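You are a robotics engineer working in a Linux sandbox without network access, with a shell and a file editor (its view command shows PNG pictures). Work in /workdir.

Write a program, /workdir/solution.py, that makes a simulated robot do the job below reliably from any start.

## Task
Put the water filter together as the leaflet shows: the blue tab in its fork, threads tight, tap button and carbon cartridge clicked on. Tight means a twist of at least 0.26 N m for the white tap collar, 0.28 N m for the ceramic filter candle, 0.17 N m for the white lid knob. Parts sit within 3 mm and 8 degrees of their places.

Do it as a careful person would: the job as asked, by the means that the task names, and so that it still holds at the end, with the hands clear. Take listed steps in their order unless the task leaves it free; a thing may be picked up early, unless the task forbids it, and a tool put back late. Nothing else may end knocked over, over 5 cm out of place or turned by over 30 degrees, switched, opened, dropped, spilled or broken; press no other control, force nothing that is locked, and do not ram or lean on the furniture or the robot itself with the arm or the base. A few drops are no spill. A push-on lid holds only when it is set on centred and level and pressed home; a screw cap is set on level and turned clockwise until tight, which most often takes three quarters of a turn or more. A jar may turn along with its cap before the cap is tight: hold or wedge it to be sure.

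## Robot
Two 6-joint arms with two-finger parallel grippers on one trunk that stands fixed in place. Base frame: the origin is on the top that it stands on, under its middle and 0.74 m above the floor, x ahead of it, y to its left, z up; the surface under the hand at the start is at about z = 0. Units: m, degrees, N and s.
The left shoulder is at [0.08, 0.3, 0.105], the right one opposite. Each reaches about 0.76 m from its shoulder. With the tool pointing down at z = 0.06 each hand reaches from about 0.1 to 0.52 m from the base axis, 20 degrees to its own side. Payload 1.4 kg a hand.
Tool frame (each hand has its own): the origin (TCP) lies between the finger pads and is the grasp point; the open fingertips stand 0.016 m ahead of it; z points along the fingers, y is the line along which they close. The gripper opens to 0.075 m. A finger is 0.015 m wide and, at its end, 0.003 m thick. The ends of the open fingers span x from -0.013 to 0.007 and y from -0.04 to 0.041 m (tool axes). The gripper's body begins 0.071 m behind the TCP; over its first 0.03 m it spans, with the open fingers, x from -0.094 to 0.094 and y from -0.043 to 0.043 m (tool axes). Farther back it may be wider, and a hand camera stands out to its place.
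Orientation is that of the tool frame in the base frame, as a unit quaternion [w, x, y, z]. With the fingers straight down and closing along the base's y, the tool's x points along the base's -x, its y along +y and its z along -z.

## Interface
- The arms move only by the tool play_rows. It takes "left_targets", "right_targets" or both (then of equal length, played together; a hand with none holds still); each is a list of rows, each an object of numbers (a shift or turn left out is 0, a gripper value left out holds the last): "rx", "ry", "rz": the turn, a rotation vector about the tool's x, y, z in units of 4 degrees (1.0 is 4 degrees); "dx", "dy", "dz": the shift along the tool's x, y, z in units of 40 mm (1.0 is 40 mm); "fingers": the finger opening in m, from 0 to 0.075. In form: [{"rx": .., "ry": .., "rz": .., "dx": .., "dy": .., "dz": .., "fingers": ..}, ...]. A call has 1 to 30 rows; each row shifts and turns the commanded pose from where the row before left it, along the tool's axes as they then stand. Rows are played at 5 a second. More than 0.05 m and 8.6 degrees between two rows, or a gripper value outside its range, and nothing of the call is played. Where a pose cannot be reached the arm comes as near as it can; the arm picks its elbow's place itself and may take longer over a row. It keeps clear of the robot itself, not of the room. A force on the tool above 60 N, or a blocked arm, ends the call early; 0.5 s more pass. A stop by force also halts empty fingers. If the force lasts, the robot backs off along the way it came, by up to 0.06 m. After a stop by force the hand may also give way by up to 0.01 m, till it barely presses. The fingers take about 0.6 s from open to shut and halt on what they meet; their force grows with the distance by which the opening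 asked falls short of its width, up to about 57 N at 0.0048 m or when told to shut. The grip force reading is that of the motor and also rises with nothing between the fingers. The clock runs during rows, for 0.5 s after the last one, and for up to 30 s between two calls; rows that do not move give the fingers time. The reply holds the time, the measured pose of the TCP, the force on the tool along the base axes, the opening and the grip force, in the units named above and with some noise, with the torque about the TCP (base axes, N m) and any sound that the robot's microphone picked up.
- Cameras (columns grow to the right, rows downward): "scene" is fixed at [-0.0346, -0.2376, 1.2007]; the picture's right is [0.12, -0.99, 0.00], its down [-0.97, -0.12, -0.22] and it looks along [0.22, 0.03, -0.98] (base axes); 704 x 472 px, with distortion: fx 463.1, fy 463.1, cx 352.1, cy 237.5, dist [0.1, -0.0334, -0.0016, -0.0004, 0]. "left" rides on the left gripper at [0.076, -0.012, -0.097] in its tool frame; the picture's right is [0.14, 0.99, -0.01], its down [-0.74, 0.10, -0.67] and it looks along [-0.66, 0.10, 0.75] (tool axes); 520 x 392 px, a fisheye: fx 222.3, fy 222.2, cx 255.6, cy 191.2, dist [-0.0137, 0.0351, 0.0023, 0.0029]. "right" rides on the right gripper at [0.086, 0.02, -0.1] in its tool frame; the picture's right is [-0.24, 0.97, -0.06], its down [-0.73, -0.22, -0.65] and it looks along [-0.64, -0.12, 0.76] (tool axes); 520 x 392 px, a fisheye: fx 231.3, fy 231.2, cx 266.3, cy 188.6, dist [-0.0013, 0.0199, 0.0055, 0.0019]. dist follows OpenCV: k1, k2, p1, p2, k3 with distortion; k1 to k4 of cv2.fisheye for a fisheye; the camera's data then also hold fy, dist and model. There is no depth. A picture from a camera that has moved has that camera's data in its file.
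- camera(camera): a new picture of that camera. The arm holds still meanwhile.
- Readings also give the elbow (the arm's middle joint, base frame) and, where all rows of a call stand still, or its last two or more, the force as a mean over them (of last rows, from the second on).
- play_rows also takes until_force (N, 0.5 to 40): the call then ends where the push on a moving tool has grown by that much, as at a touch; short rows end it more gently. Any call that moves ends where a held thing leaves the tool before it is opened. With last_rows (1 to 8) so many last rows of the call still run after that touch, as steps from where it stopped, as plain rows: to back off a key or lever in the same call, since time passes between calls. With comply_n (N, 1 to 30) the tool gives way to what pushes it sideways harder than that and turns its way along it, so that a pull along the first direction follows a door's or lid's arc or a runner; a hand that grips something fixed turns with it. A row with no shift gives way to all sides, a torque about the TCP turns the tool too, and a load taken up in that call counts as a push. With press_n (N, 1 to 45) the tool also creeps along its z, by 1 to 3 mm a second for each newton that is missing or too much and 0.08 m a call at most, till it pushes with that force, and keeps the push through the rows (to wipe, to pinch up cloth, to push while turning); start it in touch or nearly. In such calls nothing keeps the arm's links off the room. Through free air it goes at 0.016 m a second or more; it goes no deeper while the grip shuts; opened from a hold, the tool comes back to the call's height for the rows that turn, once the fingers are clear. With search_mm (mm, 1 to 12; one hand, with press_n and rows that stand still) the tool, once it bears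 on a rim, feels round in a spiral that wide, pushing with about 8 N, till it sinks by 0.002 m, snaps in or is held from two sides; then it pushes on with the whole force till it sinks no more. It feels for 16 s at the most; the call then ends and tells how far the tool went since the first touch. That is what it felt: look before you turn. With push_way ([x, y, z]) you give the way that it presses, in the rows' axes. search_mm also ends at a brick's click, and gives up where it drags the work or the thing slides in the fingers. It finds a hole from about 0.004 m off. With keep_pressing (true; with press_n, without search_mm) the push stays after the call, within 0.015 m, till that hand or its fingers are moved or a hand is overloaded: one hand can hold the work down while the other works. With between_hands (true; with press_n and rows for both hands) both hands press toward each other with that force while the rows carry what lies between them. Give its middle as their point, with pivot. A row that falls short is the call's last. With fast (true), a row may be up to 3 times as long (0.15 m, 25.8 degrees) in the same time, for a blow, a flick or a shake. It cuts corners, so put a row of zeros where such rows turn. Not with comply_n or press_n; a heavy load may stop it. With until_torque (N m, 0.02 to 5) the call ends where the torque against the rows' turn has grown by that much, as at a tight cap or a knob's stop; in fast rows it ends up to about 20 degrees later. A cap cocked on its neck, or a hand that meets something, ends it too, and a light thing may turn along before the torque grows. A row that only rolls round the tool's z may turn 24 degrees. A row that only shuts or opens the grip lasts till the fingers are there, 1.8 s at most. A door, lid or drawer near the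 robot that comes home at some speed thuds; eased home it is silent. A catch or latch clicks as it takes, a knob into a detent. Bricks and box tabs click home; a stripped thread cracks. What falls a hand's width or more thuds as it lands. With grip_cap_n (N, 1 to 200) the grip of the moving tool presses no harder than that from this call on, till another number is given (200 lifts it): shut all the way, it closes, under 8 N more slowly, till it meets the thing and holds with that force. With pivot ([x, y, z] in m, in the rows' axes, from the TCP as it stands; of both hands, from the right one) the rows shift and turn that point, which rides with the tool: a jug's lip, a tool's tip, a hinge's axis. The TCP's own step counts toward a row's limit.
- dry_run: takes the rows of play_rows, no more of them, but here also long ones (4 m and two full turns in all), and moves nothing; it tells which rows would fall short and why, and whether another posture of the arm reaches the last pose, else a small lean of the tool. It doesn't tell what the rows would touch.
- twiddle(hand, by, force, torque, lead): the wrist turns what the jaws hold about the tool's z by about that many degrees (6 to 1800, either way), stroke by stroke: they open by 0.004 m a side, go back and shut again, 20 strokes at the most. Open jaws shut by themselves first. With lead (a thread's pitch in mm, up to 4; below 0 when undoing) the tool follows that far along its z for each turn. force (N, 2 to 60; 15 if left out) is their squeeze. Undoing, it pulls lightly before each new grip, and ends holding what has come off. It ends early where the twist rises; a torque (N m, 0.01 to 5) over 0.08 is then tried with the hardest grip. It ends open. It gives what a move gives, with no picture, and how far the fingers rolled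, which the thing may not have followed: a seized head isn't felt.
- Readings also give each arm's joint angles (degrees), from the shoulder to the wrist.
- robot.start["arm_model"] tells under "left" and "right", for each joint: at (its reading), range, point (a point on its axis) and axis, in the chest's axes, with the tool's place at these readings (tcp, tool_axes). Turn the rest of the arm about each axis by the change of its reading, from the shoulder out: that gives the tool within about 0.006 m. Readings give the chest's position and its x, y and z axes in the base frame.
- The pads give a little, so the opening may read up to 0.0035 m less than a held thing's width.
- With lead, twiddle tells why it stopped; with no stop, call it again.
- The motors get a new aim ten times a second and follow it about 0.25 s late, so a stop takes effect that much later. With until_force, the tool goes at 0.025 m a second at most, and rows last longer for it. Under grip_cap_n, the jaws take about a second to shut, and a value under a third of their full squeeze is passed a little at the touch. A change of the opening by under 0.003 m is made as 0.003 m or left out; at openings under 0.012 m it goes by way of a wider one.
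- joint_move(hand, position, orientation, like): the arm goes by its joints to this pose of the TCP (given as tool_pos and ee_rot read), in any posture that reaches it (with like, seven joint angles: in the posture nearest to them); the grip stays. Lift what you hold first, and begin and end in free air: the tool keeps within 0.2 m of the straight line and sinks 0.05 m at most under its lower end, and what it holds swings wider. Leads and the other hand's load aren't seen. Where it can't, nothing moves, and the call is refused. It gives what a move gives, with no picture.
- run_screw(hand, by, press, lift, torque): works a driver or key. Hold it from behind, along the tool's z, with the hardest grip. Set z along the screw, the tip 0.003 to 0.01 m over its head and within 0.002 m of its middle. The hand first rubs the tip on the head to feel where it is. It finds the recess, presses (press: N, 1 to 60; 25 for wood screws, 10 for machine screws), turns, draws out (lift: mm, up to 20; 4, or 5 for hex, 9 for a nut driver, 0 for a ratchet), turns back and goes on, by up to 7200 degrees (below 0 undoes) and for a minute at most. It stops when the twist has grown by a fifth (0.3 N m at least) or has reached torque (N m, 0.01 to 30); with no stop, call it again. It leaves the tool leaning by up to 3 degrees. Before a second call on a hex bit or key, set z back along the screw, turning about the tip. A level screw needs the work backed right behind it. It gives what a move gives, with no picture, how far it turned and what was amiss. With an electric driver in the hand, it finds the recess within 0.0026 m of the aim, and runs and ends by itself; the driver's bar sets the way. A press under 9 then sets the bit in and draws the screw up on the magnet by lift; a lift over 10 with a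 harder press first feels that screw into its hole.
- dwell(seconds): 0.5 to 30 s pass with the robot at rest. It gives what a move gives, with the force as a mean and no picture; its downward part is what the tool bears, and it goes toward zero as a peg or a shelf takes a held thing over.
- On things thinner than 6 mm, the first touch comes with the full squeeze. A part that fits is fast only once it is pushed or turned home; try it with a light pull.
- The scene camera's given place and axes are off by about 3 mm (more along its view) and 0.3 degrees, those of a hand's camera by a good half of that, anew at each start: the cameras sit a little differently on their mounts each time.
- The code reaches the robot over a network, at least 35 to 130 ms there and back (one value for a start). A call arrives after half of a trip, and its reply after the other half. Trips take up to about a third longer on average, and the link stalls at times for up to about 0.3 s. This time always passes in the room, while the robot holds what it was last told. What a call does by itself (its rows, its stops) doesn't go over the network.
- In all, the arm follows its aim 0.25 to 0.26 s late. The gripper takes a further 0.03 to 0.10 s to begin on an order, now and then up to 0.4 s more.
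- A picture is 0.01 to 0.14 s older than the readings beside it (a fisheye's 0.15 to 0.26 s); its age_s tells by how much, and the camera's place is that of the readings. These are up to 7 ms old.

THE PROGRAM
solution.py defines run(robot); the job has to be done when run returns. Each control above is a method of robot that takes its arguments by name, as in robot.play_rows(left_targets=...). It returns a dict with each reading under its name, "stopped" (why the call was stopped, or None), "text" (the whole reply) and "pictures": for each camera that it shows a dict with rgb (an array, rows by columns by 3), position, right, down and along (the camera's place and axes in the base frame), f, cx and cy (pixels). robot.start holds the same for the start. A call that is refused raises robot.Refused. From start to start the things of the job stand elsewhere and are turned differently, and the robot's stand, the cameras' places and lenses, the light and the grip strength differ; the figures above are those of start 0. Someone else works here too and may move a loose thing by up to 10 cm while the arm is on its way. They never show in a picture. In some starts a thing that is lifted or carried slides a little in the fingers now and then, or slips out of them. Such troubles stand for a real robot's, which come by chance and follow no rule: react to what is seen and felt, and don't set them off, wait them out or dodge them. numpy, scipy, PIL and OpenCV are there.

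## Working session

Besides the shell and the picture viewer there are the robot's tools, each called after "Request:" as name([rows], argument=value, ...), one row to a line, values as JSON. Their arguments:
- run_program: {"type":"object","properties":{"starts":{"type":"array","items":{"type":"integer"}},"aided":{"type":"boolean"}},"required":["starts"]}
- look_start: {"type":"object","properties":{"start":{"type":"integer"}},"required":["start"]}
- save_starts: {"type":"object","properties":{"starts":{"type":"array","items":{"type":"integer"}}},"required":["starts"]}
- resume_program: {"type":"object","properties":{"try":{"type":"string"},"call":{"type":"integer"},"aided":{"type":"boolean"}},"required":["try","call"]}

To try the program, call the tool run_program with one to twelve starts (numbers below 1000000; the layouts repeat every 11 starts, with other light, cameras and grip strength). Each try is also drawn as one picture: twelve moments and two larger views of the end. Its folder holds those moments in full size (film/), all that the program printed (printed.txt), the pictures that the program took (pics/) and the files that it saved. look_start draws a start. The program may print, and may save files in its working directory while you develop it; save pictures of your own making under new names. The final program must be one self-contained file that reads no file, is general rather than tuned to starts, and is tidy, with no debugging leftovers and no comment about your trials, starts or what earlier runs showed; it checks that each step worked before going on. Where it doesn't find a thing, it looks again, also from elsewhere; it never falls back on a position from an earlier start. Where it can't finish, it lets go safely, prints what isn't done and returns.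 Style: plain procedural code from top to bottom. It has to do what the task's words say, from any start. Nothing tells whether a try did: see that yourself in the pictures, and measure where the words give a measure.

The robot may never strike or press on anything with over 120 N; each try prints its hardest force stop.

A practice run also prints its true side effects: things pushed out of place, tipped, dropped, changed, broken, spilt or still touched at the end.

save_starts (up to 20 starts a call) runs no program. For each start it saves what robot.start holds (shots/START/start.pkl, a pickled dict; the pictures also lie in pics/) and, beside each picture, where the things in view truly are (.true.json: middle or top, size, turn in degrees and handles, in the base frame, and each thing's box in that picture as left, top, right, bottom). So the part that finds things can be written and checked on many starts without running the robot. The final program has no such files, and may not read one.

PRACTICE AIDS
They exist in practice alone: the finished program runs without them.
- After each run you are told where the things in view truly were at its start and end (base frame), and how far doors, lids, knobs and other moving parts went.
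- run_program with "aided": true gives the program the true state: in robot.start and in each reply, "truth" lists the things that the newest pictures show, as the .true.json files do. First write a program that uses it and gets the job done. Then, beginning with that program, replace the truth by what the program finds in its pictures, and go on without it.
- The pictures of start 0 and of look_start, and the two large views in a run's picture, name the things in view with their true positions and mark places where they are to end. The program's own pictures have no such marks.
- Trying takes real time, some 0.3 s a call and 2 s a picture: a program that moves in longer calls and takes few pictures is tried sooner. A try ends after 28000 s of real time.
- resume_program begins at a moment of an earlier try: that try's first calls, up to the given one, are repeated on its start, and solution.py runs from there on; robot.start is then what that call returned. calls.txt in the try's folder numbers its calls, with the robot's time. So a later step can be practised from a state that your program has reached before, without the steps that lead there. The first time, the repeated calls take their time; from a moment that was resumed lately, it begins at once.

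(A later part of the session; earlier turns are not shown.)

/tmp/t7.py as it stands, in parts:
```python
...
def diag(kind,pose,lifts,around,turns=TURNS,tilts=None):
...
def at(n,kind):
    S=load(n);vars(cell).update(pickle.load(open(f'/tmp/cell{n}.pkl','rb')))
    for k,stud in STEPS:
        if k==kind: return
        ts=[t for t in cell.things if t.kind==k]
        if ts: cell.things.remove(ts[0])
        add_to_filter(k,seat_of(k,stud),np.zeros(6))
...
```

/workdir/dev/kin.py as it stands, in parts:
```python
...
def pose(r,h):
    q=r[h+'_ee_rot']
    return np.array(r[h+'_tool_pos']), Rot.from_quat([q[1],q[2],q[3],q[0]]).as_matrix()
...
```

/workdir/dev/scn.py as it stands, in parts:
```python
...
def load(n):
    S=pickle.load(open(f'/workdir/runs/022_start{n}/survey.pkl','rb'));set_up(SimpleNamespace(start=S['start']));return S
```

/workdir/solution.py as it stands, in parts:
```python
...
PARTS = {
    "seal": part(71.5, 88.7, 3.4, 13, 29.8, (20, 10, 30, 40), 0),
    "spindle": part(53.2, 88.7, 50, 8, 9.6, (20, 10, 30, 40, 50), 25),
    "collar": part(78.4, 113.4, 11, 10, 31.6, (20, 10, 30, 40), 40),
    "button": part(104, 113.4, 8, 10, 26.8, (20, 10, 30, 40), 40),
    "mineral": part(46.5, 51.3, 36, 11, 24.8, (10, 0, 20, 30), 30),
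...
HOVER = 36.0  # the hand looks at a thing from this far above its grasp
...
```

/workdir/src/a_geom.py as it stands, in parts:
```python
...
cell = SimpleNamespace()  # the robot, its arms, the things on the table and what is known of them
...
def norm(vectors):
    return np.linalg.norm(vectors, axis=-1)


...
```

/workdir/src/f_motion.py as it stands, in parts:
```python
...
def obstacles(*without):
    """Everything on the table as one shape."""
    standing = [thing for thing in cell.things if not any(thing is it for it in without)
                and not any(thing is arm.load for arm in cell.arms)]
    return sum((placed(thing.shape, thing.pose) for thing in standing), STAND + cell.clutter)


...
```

```bash
cd /workdir; cat src/i_plan.py src/j_hands.py src/k_build.py src/z_run.py
```

```text
# ---------------------------------------------------------------- choosing an arm and a grasp

def part(seat, rim, rests, height, depth, width, tilts, squeeze, aside=0.0):
    """seat: its height in the filter; rim: the height that it has to clear on its way down; rests: how far above
    its seat it may stay before it is pushed or screwed home. The fingers pinch it at this height, depth beyond the
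    tool's point, where it has this width, with one of the tilts (the first is best) and this squeeze."""
    return SimpleNamespace(seat=seat, rim=rim, rests=rests, height=height, depth=depth, width=width, tilts=tilts,
                           squeeze=squeeze, aside=aside)


PARTS = {
    "seal": part(71.5, 88.7, 14, 3.4, 13, 29.8, (20, 10, 30, 40), 0),
    "spindle": part(53.2, 88.7, 0, 50, 8, 9.6, (20, 10, 30, 40, 50), 25),
    "collar": part(78.4, 113.4, 19, 11, 10, 31.6, (20, 10, 30, 40), 40),
    "button": part(104, 113.4, 4, 8, 10, 26.8, (20, 10, 30, 40), 40),
    "mineral": part(46.5, 51.3, 0, 36, 11, 24.8, (10, 0, 20, 30), 30),
    "carbon": part(77.1, 85.8, 4, 18, 7, 53.6, (10, 0, 20, 30), 40),
    "deck": part(112.9, 127.5, 0, 33, 6, 16.8, (30, 20, 40, 50, 60), 57),
    "washer": part(131.3, 150.6, 0, 3.4, 13, 33.6, (25, 15, 35, 45), 8),
    "candle": part(135.8, 150.6, 10, 55, 4, 37.4, (62, 70), 40),
    "candle's top": part(135.8, 228.6, 0, 87, 8, 23.6, (45, 35, 55, 65), 57),
    "sleeve": part(131.3, 228.6, 0, 55, 6, 45.8, (45, 55, 65), 8),
    "tank": part(125.2, 228.6, 0, 107, 7, 2.1, (55, 45, 65), 57, 82.3),
    "lid": part(234.7, 241.6, 0, 29, 10, 23, (40, 30, 50, 60), 57),
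    "knob": part(269.8, 281.2, 8, 21, 8, 34.6, (45, 35, 55), 40),
}
TURNS = np.arange(-180.0, 180.0, 10.0)
HOVER = 36.0  # the hand looks at a thing from this far above its grasp


def grasp_of(kind, pose, turn, tilt, way=1):
    """The tool pose for this grasp; a stack of them for an array of turns. way is 1 or -1: the tank's side."""
    spec = PARTS[kind]
    pinch = pose @ spin("z", turn) @ shift(0, way * spec.aside, spec.height) @ grow(1 / size_of(pose))
    return pinch @ spin("y", -tilt) @ DOWN @ shift(-0.35 * spec.depth * min(tilt / 15, 1), 0, -spec.depth)


def open_width(kind):
    return min(PARTS[kind].width * cell.size + 16, 75.0)


def merits(arm, tools, lifts, opening, around):
    """How good each tool pose is, reached from so far above; -inf where it does not do."""
    joints = np.array([joints_for(arm, shift(z=lift) @ tools) for lift in lifts])
    margin, gap = joint_margin(joints).min(0), np.full(len(tools), -99.0)
    able = margin > 2
    if able.any():
        gap[able] = clearance(arm, joints[:, able].reshape(-1, 6), opening, around).reshape(len(lifts), -1).min(0)
    merit = np.minimum(gap, 12) + 0.6 * np.minimum(margin, 14) - 0.025 * norm(joints[0, :, 4:] - (90, 0))
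    return np.where(gap > 1.5, merit, -np.inf)


def stroke_merits(merit):
    """For each turn, how good the clockwise stroke that begins there is, and how far it can go."""
    following = np.minimum.accumulate([np.roll(merit, k) for k in range(13)])
    worth = following + 1.2 * np.arange(13)[:, None] - 12
    worth[:3] = -np.inf
    return worth.max(0), 10.0 * worth.argmax(0)


def plans(thing, start, goal, fitted):
    """The ways to take the thing from start to goal with one grasp, best first. fitted: goal is its seat."""
    spec, around, opening, found = PARTS[thing.kind], obstacles(thing), open_width(thing.kind), []
    top = (spec.rim - spec.seat) * cell.size + 14 if fitted else HOVER
    turns = [np.zeros(1) if lean(pose) > 45 else TURNS for pose in (start, goal)]
    for arm in cell.arms:
        for way in (1, -1) if spec.aside else (1,):
            for tilt in spec.tilts:
                pick = merits(arm, grasp_of(thing.kind, start, turns[0], tilt, way), (0, HOVER), opening, around)
                if pick.max() == -np.inf:
                    continue
                put = merits(arm, grasp_of(thing.kind, goal, turns[1], tilt, way), (3, top / 2, top), opening, around)
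                put, strokes = stroke_merits(put) if fitted and thing.kind in TWISTS else (put, np.zeros(len(put)))
                i, j = [np.minimum(pick, put).argmax()] * 2 if thing.kind == "deck" else (pick.argmax(), put.argmax())
                merit = min(pick[i], put[j]) + 0.2 * pick[i] + 0.5 * put[j] - 0.12 * abs(tilt - spec.tilts[0])
                found.append(SimpleNamespace(arm=arm, way=way, tilt=tilt, pick=turns[0][i], put=turns[1][j],
                                             stroke=strokes[j], merit=merit))
    return sorted((plan for plan in found if plan.merit > -np.inf), key=lambda plan: -plan.merit)


def free_places(thing):
    """Poses on the bare table where the thing could be set down between the arms, the likeliest first."""
    radius = (50 if thing.lying else 100 if thing.kind == "deck" else thing.shape[0]["high"][0]) * cell.size
    bare = cv2.distanceTransform(np.uint8(cell.bare), cv2.DIST_L2, 5)[::10, ::10] * PITCH
    places = MAP[::10, ::10] + cell.errors[TABLE] * UP
    others = [it for it in cell.things if it is not thing]
    gaps = [norm(places[..., :2] - footprint(it)[0]) - footprint(it)[1] - 30 * (it.lying or it is cell.base) for it in others]
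    room = np.min([bare] + gaps + [distances(STAND, places + 20 * UP, 200.0)], 0) - radius
    reach = np.max([norm(places - arm.foot[:3, 3]) for arm in cell.arms], 0)
    merit = np.where((room > 14) & (places[..., 0] > 120), np.minimum(room, 60) - 0.3 * reach, -np.inf)
    while merit.max() > -np.inf:
        place = places[np.unravel_index(merit.argmax(), merit.shape)]
        merit[norm(places - place) < 55] = -np.inf
        for turn in range(0, 360, 45) if thing.lying or thing.kind == "deck" else (0,):
            yield shift(*place) @ spin("z", turn) @ grow(cell.size) @ (LYING if thing.lying else np.eye(4))


def stopover(thing, goal):
    """A place from where the thing can be taken to its seat, and the plan that gets it there; or None."""
    best = None
    for count, pose in enumerate(free_places(thing)):
        first = plans(thing, thing.pose, pose, False)
        second = first and plans(thing, pose, goal, True)
        if second and (not best or min(first[0].merit, second[0].merit) > best[0]):
            best = min(first[0].merit, second[0].merit), pose, first[0]
        if count > 150 or best and best[0] + count / 3 > 26:
            break
    return best and best[1:]


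def seat_of(kind, stud=0):
    """Where a part belongs, in the base's axes."""
    if kind in ("seal", "spindle", "collar", "button"):
        return shift(0, TAP_Y, PARTS[kind].seat)
    if kind in ("washer", "candle", "sleeve"):
        return shift(*STUDS[stud], PARTS[kind].seat)
    return shift(z=PARTS[kind].seat)


# ---------------------------------------------------------------- picking up and setting down

def push_way(arm, way=-UP):
    """This direction of the room in the axes of the arm's rows."""
    here, there = links(arm, joints_for(arm, np.array([shift(*way * step) @ true_tool(arm) for step in (0, 10)])))[3]
    step = (inv(here) @ there)[:3, 3]
    return (step / norm(step)).tolist()


def press(arm, force, rows=5, way=-UP, **options):
    """Pushes with this force. Gives how far the hand sank."""
    before = true_tool(arm)[2, 3]
    play(arm, [{"dx": 0.0}] * rows, press_n=force, push_way=push_way(arm, way), **options)
    return before - true_tool(arm)[2, 3]


def lower(arm, goal, force=4):
    """Lets the hand down gently to the goal's height, or till it rests. Gives how far above the goal it ends."""
    for _ in range(6):
        left = true_tool(arm)[2, 3] - goal[2, 3]
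        rows = int(np.clip(left / 2 + 3, 4, 30))
        sunk = press(arm, force, rows)
        if left - sunk < 0.5 or sunk < 0.2 * rows:
            break
    return true_tool(arm)[2, 3] - goal[2, 3]


def grip(arm, kind, squeeze):
    """Shuts the fingers on a part; with no squeeze, only a little beyond its width."""
    width = PARTS[kind].width * cell.size
    if squeeze:
        set_fingers(arm, 0, 5, grip_cap_n=squeeze)
    else:
        set_fingers(arm, width - 1.0, 3, grip_cap_n=200)
    if not width - 6 < arm.opening < width + 4:
        raise Trouble(f"the fingers missed the {kind}")


def take(thing, plan):
    """Goes down on the thing from above it, grips it and lifts it."""
    arm, spec = plan.arm, PARTS[thing.kind]
    grasp = grasp_of(thing.kind, thing.pose, plan.pick, plan.tilt, plan.way)
    thin = spec.height < 5
    move(arm, shift(z=4 * thin) @ grasp, 8.0)
    settle(arm, shift(z=4 * thin) @ grasp, 0.8)
    off = offset_of(inv(true_tool(arm)) @ shift(z=4 * thin) @ grasp)
    if thin:
        lower(arm, grasp, 3)
    thing.hold = nudge(off * (1, 0, 1 - thin, 0, 1, 0)) @ inv(grasp) @ thing.pose @ spin("z", plan.pick)
    thing.grasped = thing.hold = thing.hold @ spin("z", -plan.pick * (thing.kind == "deck"))
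    grip(arm, thing.kind, spec.squeeze)
    arm.load = thing
    rise(arm, HOVER)


def pick(thing, plan):
    """Finds the thing with the hand's camera and picks it up."""
    arm = plan.arm

    def above(height):
        return shift(z=height) @ grasp_of(thing.kind, thing.pose, plan.pick, plan.tilt, plan.way)

    park(other(arm))
    travel(arm, above(HOVER), open_width(thing.kind))
    watch(thing, 8)
    for _ in range(4):
        if not locate(snap(arm), thing):
            cell.mistaken.append(thing)
            raise Lost(f"the {thing.kind} is not where it was seen")
        if norm(true_tool(arm)[:2, 3] - above(0)[:2, 3]) < 4:
            break
        move(arm, above(HOVER * 0.8))
    take(thing, plan)


def let_go(arm, height=HOVER):
    set_fingers(arm, arm.opening + 13, 3)
    arm.load = None
    rise(arm, height)


def set_down(plan, pose):
    """Sets the load down on the table at this pose."""
    arm, thing = plan.arm, plan.arm.load
    for _ in range(2):
        goal = pose @ spin("z", plan.put * (thing.kind != "deck")) @ inv(thing.hold)
        travel(arm, shift(z=25) @ goal)
        before = thing.hold
        check_hold(snap(arm))
        if norm(offset_of(inv(before) @ thing.hold)) < 4:
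            break
    lower(arm, shift(z=-5) @ goal)
    thing.pose = pose
    let_go(arm)


# ---------------------------------------------------------------- building the filter

TWISTS = {"collar": (0.26, 5), "candle": (0.28, 5), "knob": (0.17, 15)}  # the twist that is tight, the push meanwhile
PUSHES = {"seal": (4.6, 23.2, (12, 20)), "button": (18, 6, (20, 28, 34, 40, 45)), "carbon": (29.6, 6, (20, 28, 34, 40, 45))}


def align(plan, seat, height):
    """Brings the load to this height above its seat, by eye. Gives the tool's pose with the load in its seat."""
    arm, thing = plan.arm, plan.arm.load

    def goal():
        return cell.base.pose @ seat @ spin("z", plan.put * (thing.kind != "deck")) @ inv(thing.hold)

    travel(arm, shift(z=height + 6) @ goal())
    for count in range(5):
        if not check_hold(see_base(arm)):
            raise Trouble(f"the {thing.kind} does not show in the fingers")
        off = offset_of(inv(cell.base.pose @ seat) @ true_tool(arm) @ inv(goal()) @ cell.base.pose @ seat)
        if count and norm(off[:2]) < 0.6 and norm(off[3:]) < 1.2:
            break
        move(arm, shift(z=height) @ goal())
    return goal()


def turn_rows(arm, centre, degrees):
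    """Rows that swing the tool round an upright axis."""
    count = int(abs(degrees) / 8) + 1
    turns = shift(*centre) @ spin("z", np.arange(1, count + 1) * degrees / count) @ shift(*-centre)
    return rows_through(arm, joints_for(arm, turns @ true_tool(arm)))


def put_in(plan, seat):
    """Lowers the load into its place, as far as it goes with a light push."""
    arm, kind = plan.arm, plan.arm.load.kind
    spec = PARTS[kind]
    for _ in range(3):
        goal = align(plan, seat, (spec.rim - spec.seat) * cell.size + 6)
        if not spec.squeeze:
            move(arm, shift(z=spec.rests * cell.size) @ goal, 3.0)
            return
        enough = spec.rests * cell.size + 2.5
        if lower(arm, goal) < enough:
            return
        if kind == "deck":
            for degrees in (2.5, -5, 2.5):
                play(arm, turn_rows(arm, cell.base.pose[:3, 3], degrees) + [{"dx": 0.0}] * 2, press_n=4, push_way=push_way(arm))
                if true_tool(arm)[2, 3] - goal[2, 3] < enough:
                    return
        else:
            press(arm, 4, search_mm=3)
            if lower(arm, goal) < enough:
                return
        rise(arm, goal[2, 3] + (spec.rim - spec.seat) * cell.size + 12 - true_tool(arm)[2, 3])
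        loosen(BASE, (1.5, 1.5, 1))
    raise Trouble(f"the {kind} does not go into its place")


def push_home(kind, seat, plan):
    """Pushes the part down with the fingertips, harder and harder; one that clicks on, till it clicks."""
    arm, (top, opening, forces) = plan.arm, PUSHES[kind]

    def tips(height):
        return (cell.base.pose @ seat @ shift(z=top + height) @ grow(1 / cell.size) @ spin("z", plan.put)
                @ spin("y", -plan.tilt) @ DOWN @ shift(-5.5, 0, -16))

    start = PARTS[kind].rests + 8
    set_fingers(arm, opening * cell.size, 3, grip_cap_n=200)
    move(arm, tips(start))
    if opening > 10:
        see_base(arm)
    settle(arm, tips(start), 0.4)
    inward = -apply(cell.base.pose, seat[:3, 3] * (1, 1, 0)) + cell.base.pose[:3, 3]
    lower(arm, tips(0), 6)
    for force in forces:
        press(arm, force, 5, inward / 900 - UP)
        if clicked():
            break
    rise(arm, HOVER)
    set_fingers(arm, 45, 2)


def clicked():
    return "snap" in cell.heard or "click" in cell.heard


def twist(arm, kind, centre, degrees):
    """Turns the part in the fingers clockwise. Tells whether it is tight now."""
    tight, push = TWISTS[kind]
    if not play(arm, turn_rows(arm, centre, -degrees), press_n=push, push_way=push_way(arm), until_torque=0.15):
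        return False
    for _ in range(7):
        play(arm, turn_rows(arm, centre, -3) + [{"dx": 0.0}] * 2, press_n=push, push_way=push_way(arm))
        if arm.torque[2] > 1.45 * tight + 0.05:
            return True
    return False


def screw(kind, seat):
    """Screws the part down, stroke by stroke, till it is tight."""
    name, found = "candle's top" if kind == "candle" else kind, []
    opening = PARTS[name].width * cell.size + 12
    for arm in cell.arms:
        for tilt in PARTS[name].tilts:
            tools = grasp_of(name, cell.base.pose @ seat @ shift(z=3), TURNS, tilt)
            worth, strokes = stroke_merits(merits(arm, tools, (0, 20), opening, obstacles()))
            near = norm(true_tool(arm)[:3, 3] - tools[0, :3, 3]) < 120
            found.append((worth.max() + 5 * near - 0.1 * tilt, arm, tilt, TURNS[worth.argmax()], strokes[worth.argmax()]))
    merit, arm, tilt, turn, stroke = max(found, key=lambda each: each[0])
    if merit == -np.inf:
        raise Trouble(f"no hand can turn the {kind}")

    def grasp(turn, height=3):
        return grasp_of(name, cell.base.pose @ seat @ shift(z=height), turn, tilt)

    park(other(arm))
    travel(arm, grasp(turn, 30), opening)
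    see_base(arm)
    for count in range(int(1700 / stroke)):
        move(arm, grasp(turn), 8.0)
        grip(arm, name, 57)
        done = twist(arm, kind, apply(cell.base.pose, seat[:3, 3]), stroke)
        set_fingers(arm, opening, 3)
        if done:
            rise(arm, HOVER)
            return arm
        now = wrap(bearing((inv(cell.base.pose) @ true_tool(arm))[:3, 1]) - 90 - turn + stroke / 2) + turn - stroke / 2
        play(arm, rows_through(arm, joints_for(arm, grasp(np.linspace(now, turn, int(abs(turn - now) / 8) + 2)[1:]))))
        loosen(BASE, (1, 1, 0.5))
        see_base(arm)
    rise(arm, HOVER)
    raise Trouble(f"the {kind} does not get tight")


def seat_check(arm, kind, seat):
    """How far the part sits off its seat, as a shift and a turn; None if it does not show there."""
    loosen(BASE, (1.5, 1.5, 1))
    wide = kind in ("deck", "tank", "lid")
    view = snap(arm)
    locate(view, cell.base)
    spread = [1.0, 1.0, 3, 1.5, 1.5, 3 if kind == "deck" else 0.01] if wide else [0.7, 0.7, 4, 3, 3, 0.01]
    found = fit(view, SHAPES[kind], cell.base.pose @ seat, spread, screen_for(view, None))
    return offset_of(inv(cell.base.pose @ seat) @ found.pose) if found.score > LEAST else None


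def add_to_filter(kind, seat, off):
    """From now on the part belongs to the filter's shape. What comes on a wide part goes by where that part lies."""
    base, play_in_seat = cell.base, shift(*off[:2]) @ spin("z", off[5])
    if kind in ("deck", "tank", "lid"):
        base.pose = base.pose @ play_in_seat
        base.shape, base.face = placed(base.shape, inv(play_in_seat)), placed(base.face, inv(play_in_seat))
    base.shape = base.shape + placed(SHAPES[kind], seat)
    base.face = (base.face if kind not in ("deck", "lid") else []) + placed(SHAPES[kind], seat)
    cell.fitted.append(kind)


def fetch(kind, seat):
    """Picks up a part of this kind so that it can be put in its seat, by way of a stopover if need be."""
    for _ in range(3):
        if not any(thing.kind == kind for thing in cell.things):
            survey([kind])
        loose = [thing for thing in cell.things if thing.kind == kind]
        if not loose:
            raise Trouble(f"no {kind} is to be seen")
        ways = [(plan, thing) for thing in loose for plan in plans(thing, thing.pose, cell.base.pose @ seat, True)[:1]]
        if ways:
            plan, thing = max(ways, key=lambda way: way[0].merit)
            if not plan.arm.calibrated:
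                calibrate(plan.arm)
            pick(thing, plan)
            return plan
        for thing in loose:
            if stop := stopover(thing, cell.base.pose @ seat):
                pick(thing, stop[1])
                set_down(stop[1], stop[0])
                break
    raise Trouble(f"no hand can bring the {kind} to its place")


def fit_part(kind, stud):
    seat = seat_of(kind, stud)
    plan = fetch(kind, seat)
    arm, thing, cell.heard = plan.arm, plan.arm.load, ""
    loosen(BASE, (0.4, 0.4, 0.15))
    put_in(plan, seat)
    tight = kind in TWISTS and twist(arm, kind, apply(cell.base.pose, seat[:3, 3]), plan.stroke)
    cell.things.remove(thing)
    let_go(arm)
    if kind in PUSHES and not clicked():
        push_home(kind, seat, plan)
    if kind in TWISTS and not tight:
        arm = screw(kind, seat)
    off = seat_check(arm, kind, seat)
    if off is None or abs(off[2]) > 2.5:
        raise Trouble(f"the {kind} is not in its place")
    add_to_filter(kind, seat, off)


STEPS = [(kind, stud) for kind in PARTS if kind in MARKS for stud in range(MARKS[kind][0])]


def begin(robot):
    set_up(robot)
    first = overview(prepare(robot.start["pictures"]["scene"]))
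    cell.clutter = [box((-100, 900), (-1200, 1200), (-10, 130)), box((600, 900), (-1200, 1200), (0, 400))]
    for arm in cell.arms:
        rise(arm, 50)
    survey(MARKS, [first])
```

```bash
cd /workdir; cat dev/mk.sh dev/hooks.py dev/lib.py dev/scn.py; echo ----; cat /tmp/t5.py /tmp/t6.py /tmp/t7.py; ls runs | tail -20; ls /tmp/cell*.pkl
```

```text
#!/bin/bash
cd /workdir && cat src/*.py dev/hooks.py exp/common.py "$1" > solution.py && python3 -m py_compile solution.py && echo built


# ================================================================ DEV HOOKS
import pickle,json,sys,time
np.set_printoptions(precision=1,suppress=True,linewidth=200)
NAMES={'filter base':'base','red tap seal':'seal','tap spindle':'spindle','mineral stone cartridge':'mineral','candle deck':'deck','black rubber washer':'washer','blue mesh sleeve':'sleeve','clear upper tank':'tank','blue filter lid':'lid','white tap collar':'collar','blue tap button':'button','black carbon cartridge':'carbon','ceramic filter candle':'candle','white lid knob':'knob'}
DEV=SimpleNamespace(crops=[],tags=[],n=0,truth=[],fits=[],spent={},calls=0,t0=time.time())
def P(*a):
    print(f"[{DEV.calls}|{cell.reply.get('time_s',0):.0f}]",*[round(x,2) if isinstance(x,(float,np.floating)) else x for x in a])
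def dev_crop(v,items,size=300,margin=12):
    px=[project(v,Q,e[0],e[1])[0] for Q,e in items if len(e[0])] or [np.zeros((1,2))];al=np.concatenate(px);al=al[sample(v.valid,al[None])[0]>0]
    if len(al)<3: al=np.array([[0,0],v.valid.shape[::-1]])
    c=(al.max(0)+al.min(0))/2;r=(al.max(0)-al.min(0)).max()/2+margin;z=size/2/r
    M=np.array([[-z,0,z*c[0]+size/2],[0,-z,z*c[1]+size/2]]) if v.model=='fisheye' else np.array([[z,0,-z*c[0]+size/2],[0,z,-z*c[1]+size/2]])
    im=cv2.warpAffine(np.clip(v.rgb*190,0,255).astype(np.uint8),M,(size,size),flags=cv2.INTER_CUBIC)
    for p in px:
        for u in p@M[:,:2].T+M[:,2]: cv2.circle(im,tuple(np.round(np.clip(u,-999,999)*8).astype(int).tolist()),6,(255,0,0),-1,cv2.LINE_AA,3)
    return im
_fit=fit
def fit(view,shape,pose,spread,screen):
    f=_fit(view,shape,pose,spread,screen)
    if view.model=='fisheye':
        who=sys._getframe(1).f_code.co_name
        im=dev_crop(view,[(f.pose,visible_edges(view,shape,f.pose,screen))])
        cv2.putText(im,f"{len(DEV.crops)} c{DEV.calls} {who[:8]} {f.score:.2f} v{norm(f.values):.1f}",(2,12),0,0.42,(255,255,0),1)
        DEV.crops.append(im)
    return f
def dev_save():
    for k in range(0,len(DEV.crops),20):
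        ims=DEV.crops[k:k+20];W=np.zeros((300*((len(ims)+4)//5),1500,3),np.uint8)
        for i,im in enumerate(ims): W[i//5*300:i//5*300+300,i%5*300:i%5*300+300]=im
        cv2.imwrite(f'fits{k//20:02d}.jpg',W[:,:,::-1],[cv2.IMWRITE_JPEG_QUALITY,88])
class Spy:
    def __init__(s,r): s.r=r;s.start=r.start;s.Refused=r.Refused;DEV.truth=r.start.get('truth',[])
    def __getattr__(s,k):
        def call(**kw):
            DEV.calls+=1;t=time.time();t1=cell.reply['time_s'] if hasattr(cell,'reply') else 0;out=getattr(s.r,k)(**kw)
            key=k+('+press' if 'press_n' in kw else '')+('+load' if any(a.load for a in cell.arms) and k!='camera' else '');e=DEV.spent.setdefault(key,[0,0,0]);e[0]+=1;e[1]+=time.time()-t;e[2]+=out.get('time_s',t1)-t1
            if out.get('truth'): DEV.truth=out['truth']
            odd=[l for l in out['text'].split('\n') if l.strip() and not l.startswith(('time_s','left_','right_','left joints','right joints','chest '))]
            odd+=[f'{q}={out[q]}' for q in out if q not in('stopped','text','truth','pictures') and not q.startswith(('time_s','left','right','chest '))]
            if k!='camera' and (odd or out['stopped']): P('  >>',(' | '.join(odd) or out['stopped']).replace("; the commanded pose now lies on the row's line, as far along as the tool got",'')[:330])
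            return out
        return call
def truth(kind):
    return [(np.array(t['centre'])*1000,t['tilt'],t['yaw'],t['foot_top_z']) for t in DEV.truth if NAMES.get(t['name'])==kind]
def things_from_truth(T):
    b=[t for t in T if t['name']=='filter base'][0];s=b['size'][1]/0.226;cell.errors[TABLE]=b['foot_top_z'][0]*1000
    for t in T:
        k=NAMES.get(t['name'])
        if k in(None,'candle'): continue
        Q=shift(t['centre'][0]*1000,t['centre'][1]*1000,cell.errors[TABLE])@spin('z',t['yaw'])@grow(s)@{'base':shift(-8,26),'deck':shift(-12,0)}.get(k,np.eye(4))
        new_thing(k,Q)
    cell.clutter=[]
def the(kind): return [t for t in cell.things if t.kind==kind][0]
def keep(name='state.pkl'):
    pickle.dump({k:v for k,v in vars(cell).items() if k not in('robot','reply')},open(f'{name}','wb'));P('KEPT',name)
def restore(robot,path):
    vars(cell).update(pickle.load(open(path,'rb')));cell.robot=robot;note(robot.start)
def run(robot):
    try: experiment(Spy(robot))
    finally:
        dev_save();print('real',round(time.time()-DEV.t0),'cpu',round(time.process_time()),{k:[round(x) for x in e] for k,e in DEV.spent.items()})
_restore=restore
def restore(robot,path):
    _restore(robot,path)
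    for i,t in enumerate(cell.things):
        old=dict(vars(t));vars(t).clear();vars(t).update(number=old.pop('number',i),**old)
        if t.kind!='base' and len(t.shape)==len(SHAPES[t.kind]) and np.allclose(t.shape[0]['pose'],SHAPES[t.kind][0]['pose']): t.shape=SHAPES[t.kind]
import sys,glob,pickle,json,time,os
for f in sorted(glob.glob('/workdir/src/[a-y]_*.py')): exec(compile(open(f).read(),f,'exec'))
np.set_printoptions(precision=2,suppress=True,linewidth=170)
sys.path.insert(0,'/workdir/dev')
from sheet import sheet,bright
def crop(v,items,size=380,margin=10,whole=False):
    px=[project(v,P,e[0],e[1])[0] for P,e in items];al=np.concatenate(px);al=al[sample(v.valid,al[None])[0]>0] if len(al) else al
    if len(al)<3 or whole: al=np.array([[0,0],v.valid.shape[::-1]])
    c=(al.max(0)+al.min(0))/2;r=(al.max(0)-al.min(0)).max()/2+margin;z=size/2/r
    M=np.array([[-z,0,z*c[0]+size/2],[0,-z,z*c[1]+size/2]]) if v.model=='fisheye' else np.array([[z,0,-z*c[0]+size/2],[0,z,-z*c[1]+size/2]])
    im=cv2.warpAffine(np.clip(v.rgb*190,0,255).astype(np.uint8),M,(size,size),flags=cv2.INTER_CUBIC)
    for p,col in zip(px,[(255,0,0),(0,255,0),(255,255,0),(0,255,255)]*9):
        for u in p@M[:,:2].T+M[:,2]: cv2.circle(im,tuple(np.round(u*8).astype(int).tolist()),8,col,-1,cv2.LINE_AA,3)
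    return im
exec(open('/workdir/dev/lib.py').read())
NAMES={'filter base':'base','red tap seal':'seal','tap spindle':'spindle','mineral stone cartridge':'mineral','candle deck':'deck','black rubber washer':'washer','blue mesh sleeve':'sleeve','clear upper tank':'tank','blue filter lid':'lid','white tap collar':'collar','blue tap button':'button','black carbon cartridge':'carbon','ceramic filter candle':'candle','white lid knob':'knob'}
def truths(T):
    b=[t for t in T if t['name']=='filter base'][0];s=b['size'][1]/0.226;z0=b['foot_top_z'][0]*1000
    return s,[(NAMES[t['name']],shift(t['centre'][0]*1000,t['centre'][1]*1000,z0)@spin('z',t['yaw'])@grow(s)@{'base':shift(-8,26),'deck':shift(-12,0)}.get(NAMES[t['name']],np.eye(4))) for t in T if t['name'] in NAMES]
def load(n):
    S=pickle.load(open(f'/workdir/runs/022_start{n}/survey.pkl','rb'));set_up(SimpleNamespace(start=S['start']));return S
----
exec(open('/workdir/dev/scn.py').read());exec(open('/workdir/src/z_run.py').read())
for n in map(int,sys.argv[1:]):
    S=load(n);V=[];cell.clutter=[]
    for reply,pic in((S['start'],S['start']['pictures']['scene']),(S['reply'],S['scene'])):
        note(reply);V.append(overview(prepare(pic)))
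    find_things(V);cell.base=[t for t in cell.things if t.kind=='base'][0]
    pickle.dump({k:v for k,v in vars(cell).items() if k not in('robot','reply')},open(f'/tmp/cell{n}.pkl','wb'))
    im=np.clip(from_above(V[1],V[1].rgb)*200,0,255).astype(np.uint8);im[cell.clutter[0]['map']==0,1]//=3;im[cell.clutter[1]['map']==0,2]//=4;im[~cell.bare,0]//=2
    cv2.imwrite(f'/tmp/clut{n}.png',im[::-1,::-1,::-1]);print(n,[k for k in MARKS if missing(k)])
exec(open('/workdir/dev/scn.py').read());exec(open('/workdir/src/z_run.py').read())
for n in map(int,sys.argv[1:]):
    S=load(n);vars(cell).update(pickle.load(open(f'/tmp/cell{n}.pkl','rb')));s,T=truths(S['truth']);out=[];t0=time.time()
    for k,q in T:
        if missing(k) and k!='candle' and all(norm(q[:2,3]-t.pose[:2,3])>25 for t in cell.things): cell.things.append(new_thing(k,q))
    for kind,stud in STEPS:
        seat=seat_of(kind,stud);loose=[t for t in cell.things if t.kind==kind];tag='none'
        if loose:
            ways=[(p,t) for t in loose for p in plans(t,t.pose,cell.base.pose@seat,True)[:1]];tag=''
            if not ways:
                for t in loose:
                    if stop:=stopover(t,cell.base.pose@seat):
                        t.pose=stop[0];tag=f'VIA{stop[1].arm.name[0]}{stop[1].merit:.0f}({t.pose[0,3]:.0f},{t.pose[1,3]:.0f})';ways=[(plans(t,t.pose,cell.base.pose@seat,True)[0],t)];break
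            if ways:
                p,t=max(ways,key=lambda w:w[0].merit);tag+=f'{p.arm.name[0]}{p.merit:.0f}'+(f'/{p.stroke:.0f}' if p.stroke else '');cell.things.remove(t)
            else: tag='FAIL'+str([t.pose[:2,3].round() for t in loose]);cell.things.remove(loose[0])
        if kind=='candle':
            tag+='s'+str(max((round(float(w.max())) if w.max()>-99 else -99,int(st[w.argmax()]),a.name[0],tilt) for a in cell.arms for tilt in PARTS["candle's top"].tilts for w,st in [stroke_merits(merits(a,grasp_of("candle's top",cell.base.pose@seat,TURNS,tilt),(0,20),35,obstacles()))])).replace(' ','').replace("'",'')
        add_to_filter(kind,seat,np.zeros(6));out.append(kind[:3]+':'+tag)
    print(n,cell.base.pose[:2,3].round(),f'{time.time()-t0:.0f}s',' '.join(out))
exec(open('/workdir/dev/scn.py').read());exec(open('/workdir/src/z_run.py').read())
def diag(kind,pose,lifts,around,turns=TURNS,tilts=None):
    for arm in cell.arms:
        o=[]
        for tilt in tilts or PARTS[kind].tilts:
            tools=grasp_of(kind,pose,turns,tilt);J=np.array([joints_for(arm,shift(z=l)@tools) for l in lifts]);m=joint_margin(J).min(0)
            ok=m>-8
            if not ok.any(): continue
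            g=np.full(len(m),-99.);g[ok]=clearance(arm,J[:,ok].reshape(-1,6),open_width(kind),around).reshape(len(lifts),-1).min(0)
            i=np.minimum(m,g).argmax();o.append(f't{tilt}:m{m[i]:.0f} g{g[i]:.0f} q{np.round(J[0,i]).astype(int).tolist()}')
        print('   ',arm.name,*o)
def at(n,kind):
    S=load(n);vars(cell).update(pickle.load(open(f'/tmp/cell{n}.pkl','rb')))
    for k,stud in STEPS:
        if k==kind: return
        ts=[t for t in cell.things if t.kind==k]
        if ts: cell.things.remove(ts[0])
        add_to_filter(k,seat_of(k,stud),np.zeros(6))
if __name__=='__main__':
  for n,kind in((7,'button'),(7,'lid'),(10,'seal'),(10,'knob')):
    at(n,kind);t=[t for t in cell.things if t.kind==kind][0];print(n,kind,t.pose[:2,3]);diag(kind,t.pose,(0,HOVER),obstacles(t),tilts=(-10,0,10,20,40,60,70))
  for n in (6,8):
    at(n,'candle')
    for t in cell.things:
        if t.kind=='candle': print(n,'candle',t.pose[:2,3],bearing(t.pose[:3,2]));diag('candle',t.pose,(0,HOVER),obstacles(t),np.zeros(1),(62,70,80,90))
    print('put');diag('candle',cell.base.pose@seat_of('candle',0),(3,14,28),obstacles(),tilts=(50,56,62,70))
013_start6
014_start6
015_start6
016_start6
017_start6
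018_start6
019_start6
020_start6
021_start6
022_start0
022_start1
022_start10
022_start2
022_start3
022_start4
022_start5
022_start6
022_start7
022_start8
022_start9
/tmp/cell0.pkl
/tmp/cell1.pkl
/tmp/cell10.pkl
/tmp/cell2.pkl
/tmp/cell3.pkl
/tmp/cell4.pkl
/tmp/cell5.pkl
/tmp/cell6.pkl
/tmp/cell7.pkl
/tmp/cell8.pkl
/tmp/cell9.pkl
```

View /workdir/start0/pics/000_scene.png

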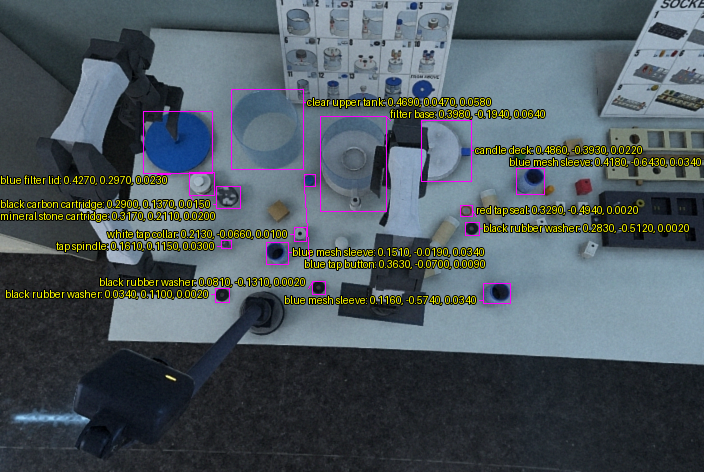

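```bash
cd /workdir; cat > /tmp/t8.py <<'E'
exec(open('/tmp/t7.py').read().split("if __name__")[0])
at(7,'lid');t=[t for t in cell.things if t.kind=='lid'][0];print(t.pose[:3,3],cell.size,cell.arms[0].mount[:3,3],cell.arms[1].mount[:3,3])
for h,d in((29,10),(31,12),(41,10),(42,13)):
    PARTS['lid'].height=h;PARTS['lid'].depth=d;print(h,d)
    diag('lid',t.pose,(0,HOVER),obstacles(t),np.arange(-180,180,5.),tilts=(36,40,44,48,52,56))
for n in range(11):
    S=load(n);vars(cell).update(pickle.load(open(f'/tmp/cell{n}.pkl','rb')))
    print(n,[(t.kind[:3],int(min(norm(t.pose[:2,3]-a.foot[:2,3]) for a in cell.arms))) for t in cell.things if not 150<min(norm(t.pose[:2,3]-a.foot[:2,3]) for a in cell.arms)<500])
E
python3 /tmp/t8.py
```

```text
[684.77 565.8    0.  ] 0.9653438358221712 [ 83.57 -14.09 -95.3 ] [ 76.17  15.13 -96.54]
29 10
    left t52:m23 g5 q[-24, 65, 38, 25, 87, -2] t56:m39 g-5 q[-26, 61, 48, 16, 77, -9]
    right
31 12
    left t52:m20 g9 q[-22, 65, 38, 26, 97, 5] t56:m43 g-1 q[-23, 59, 52, 13, 92, 1]
    right
41 10
    left t56:m35 g7 q[-26, 61, 46, 18, 77, -9]
    right
42 13
    left t56:m32 g10 q[-19, 61, 44, 20, 107, 12]
    right
0 [('sle', 506)]
1 [('sle', 562), ('was', 141), ('can', 101), ('col', 104)]
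2 [('lid', 602), ('sle', 125), ('can', 605), ('col', 122), ('kno', 128)]
3 [('dec', 536), ('sea', 83), ('but', 112), ('min', 132)]
4 [('lid', 500), ('sle', 588), ('can', 123)]
5 [('dec', 659), ('tan', 506), ('sle', 125), ('can', 524), ('min', 116)]
6 [('dec', 502), ('can', 556), ('can', 106)]
7 [('lid', 678), ('sle', 136), ('but', 111), ('min', 140)]
8 [('lid', 534), ('was', 135), ('was', 530), ('was', 557)]
9 [('lid', 588), ('sle', 522)]
10 [('lid', 671), ('dec', 509), ('but', 507), ('kno', 134)]
```

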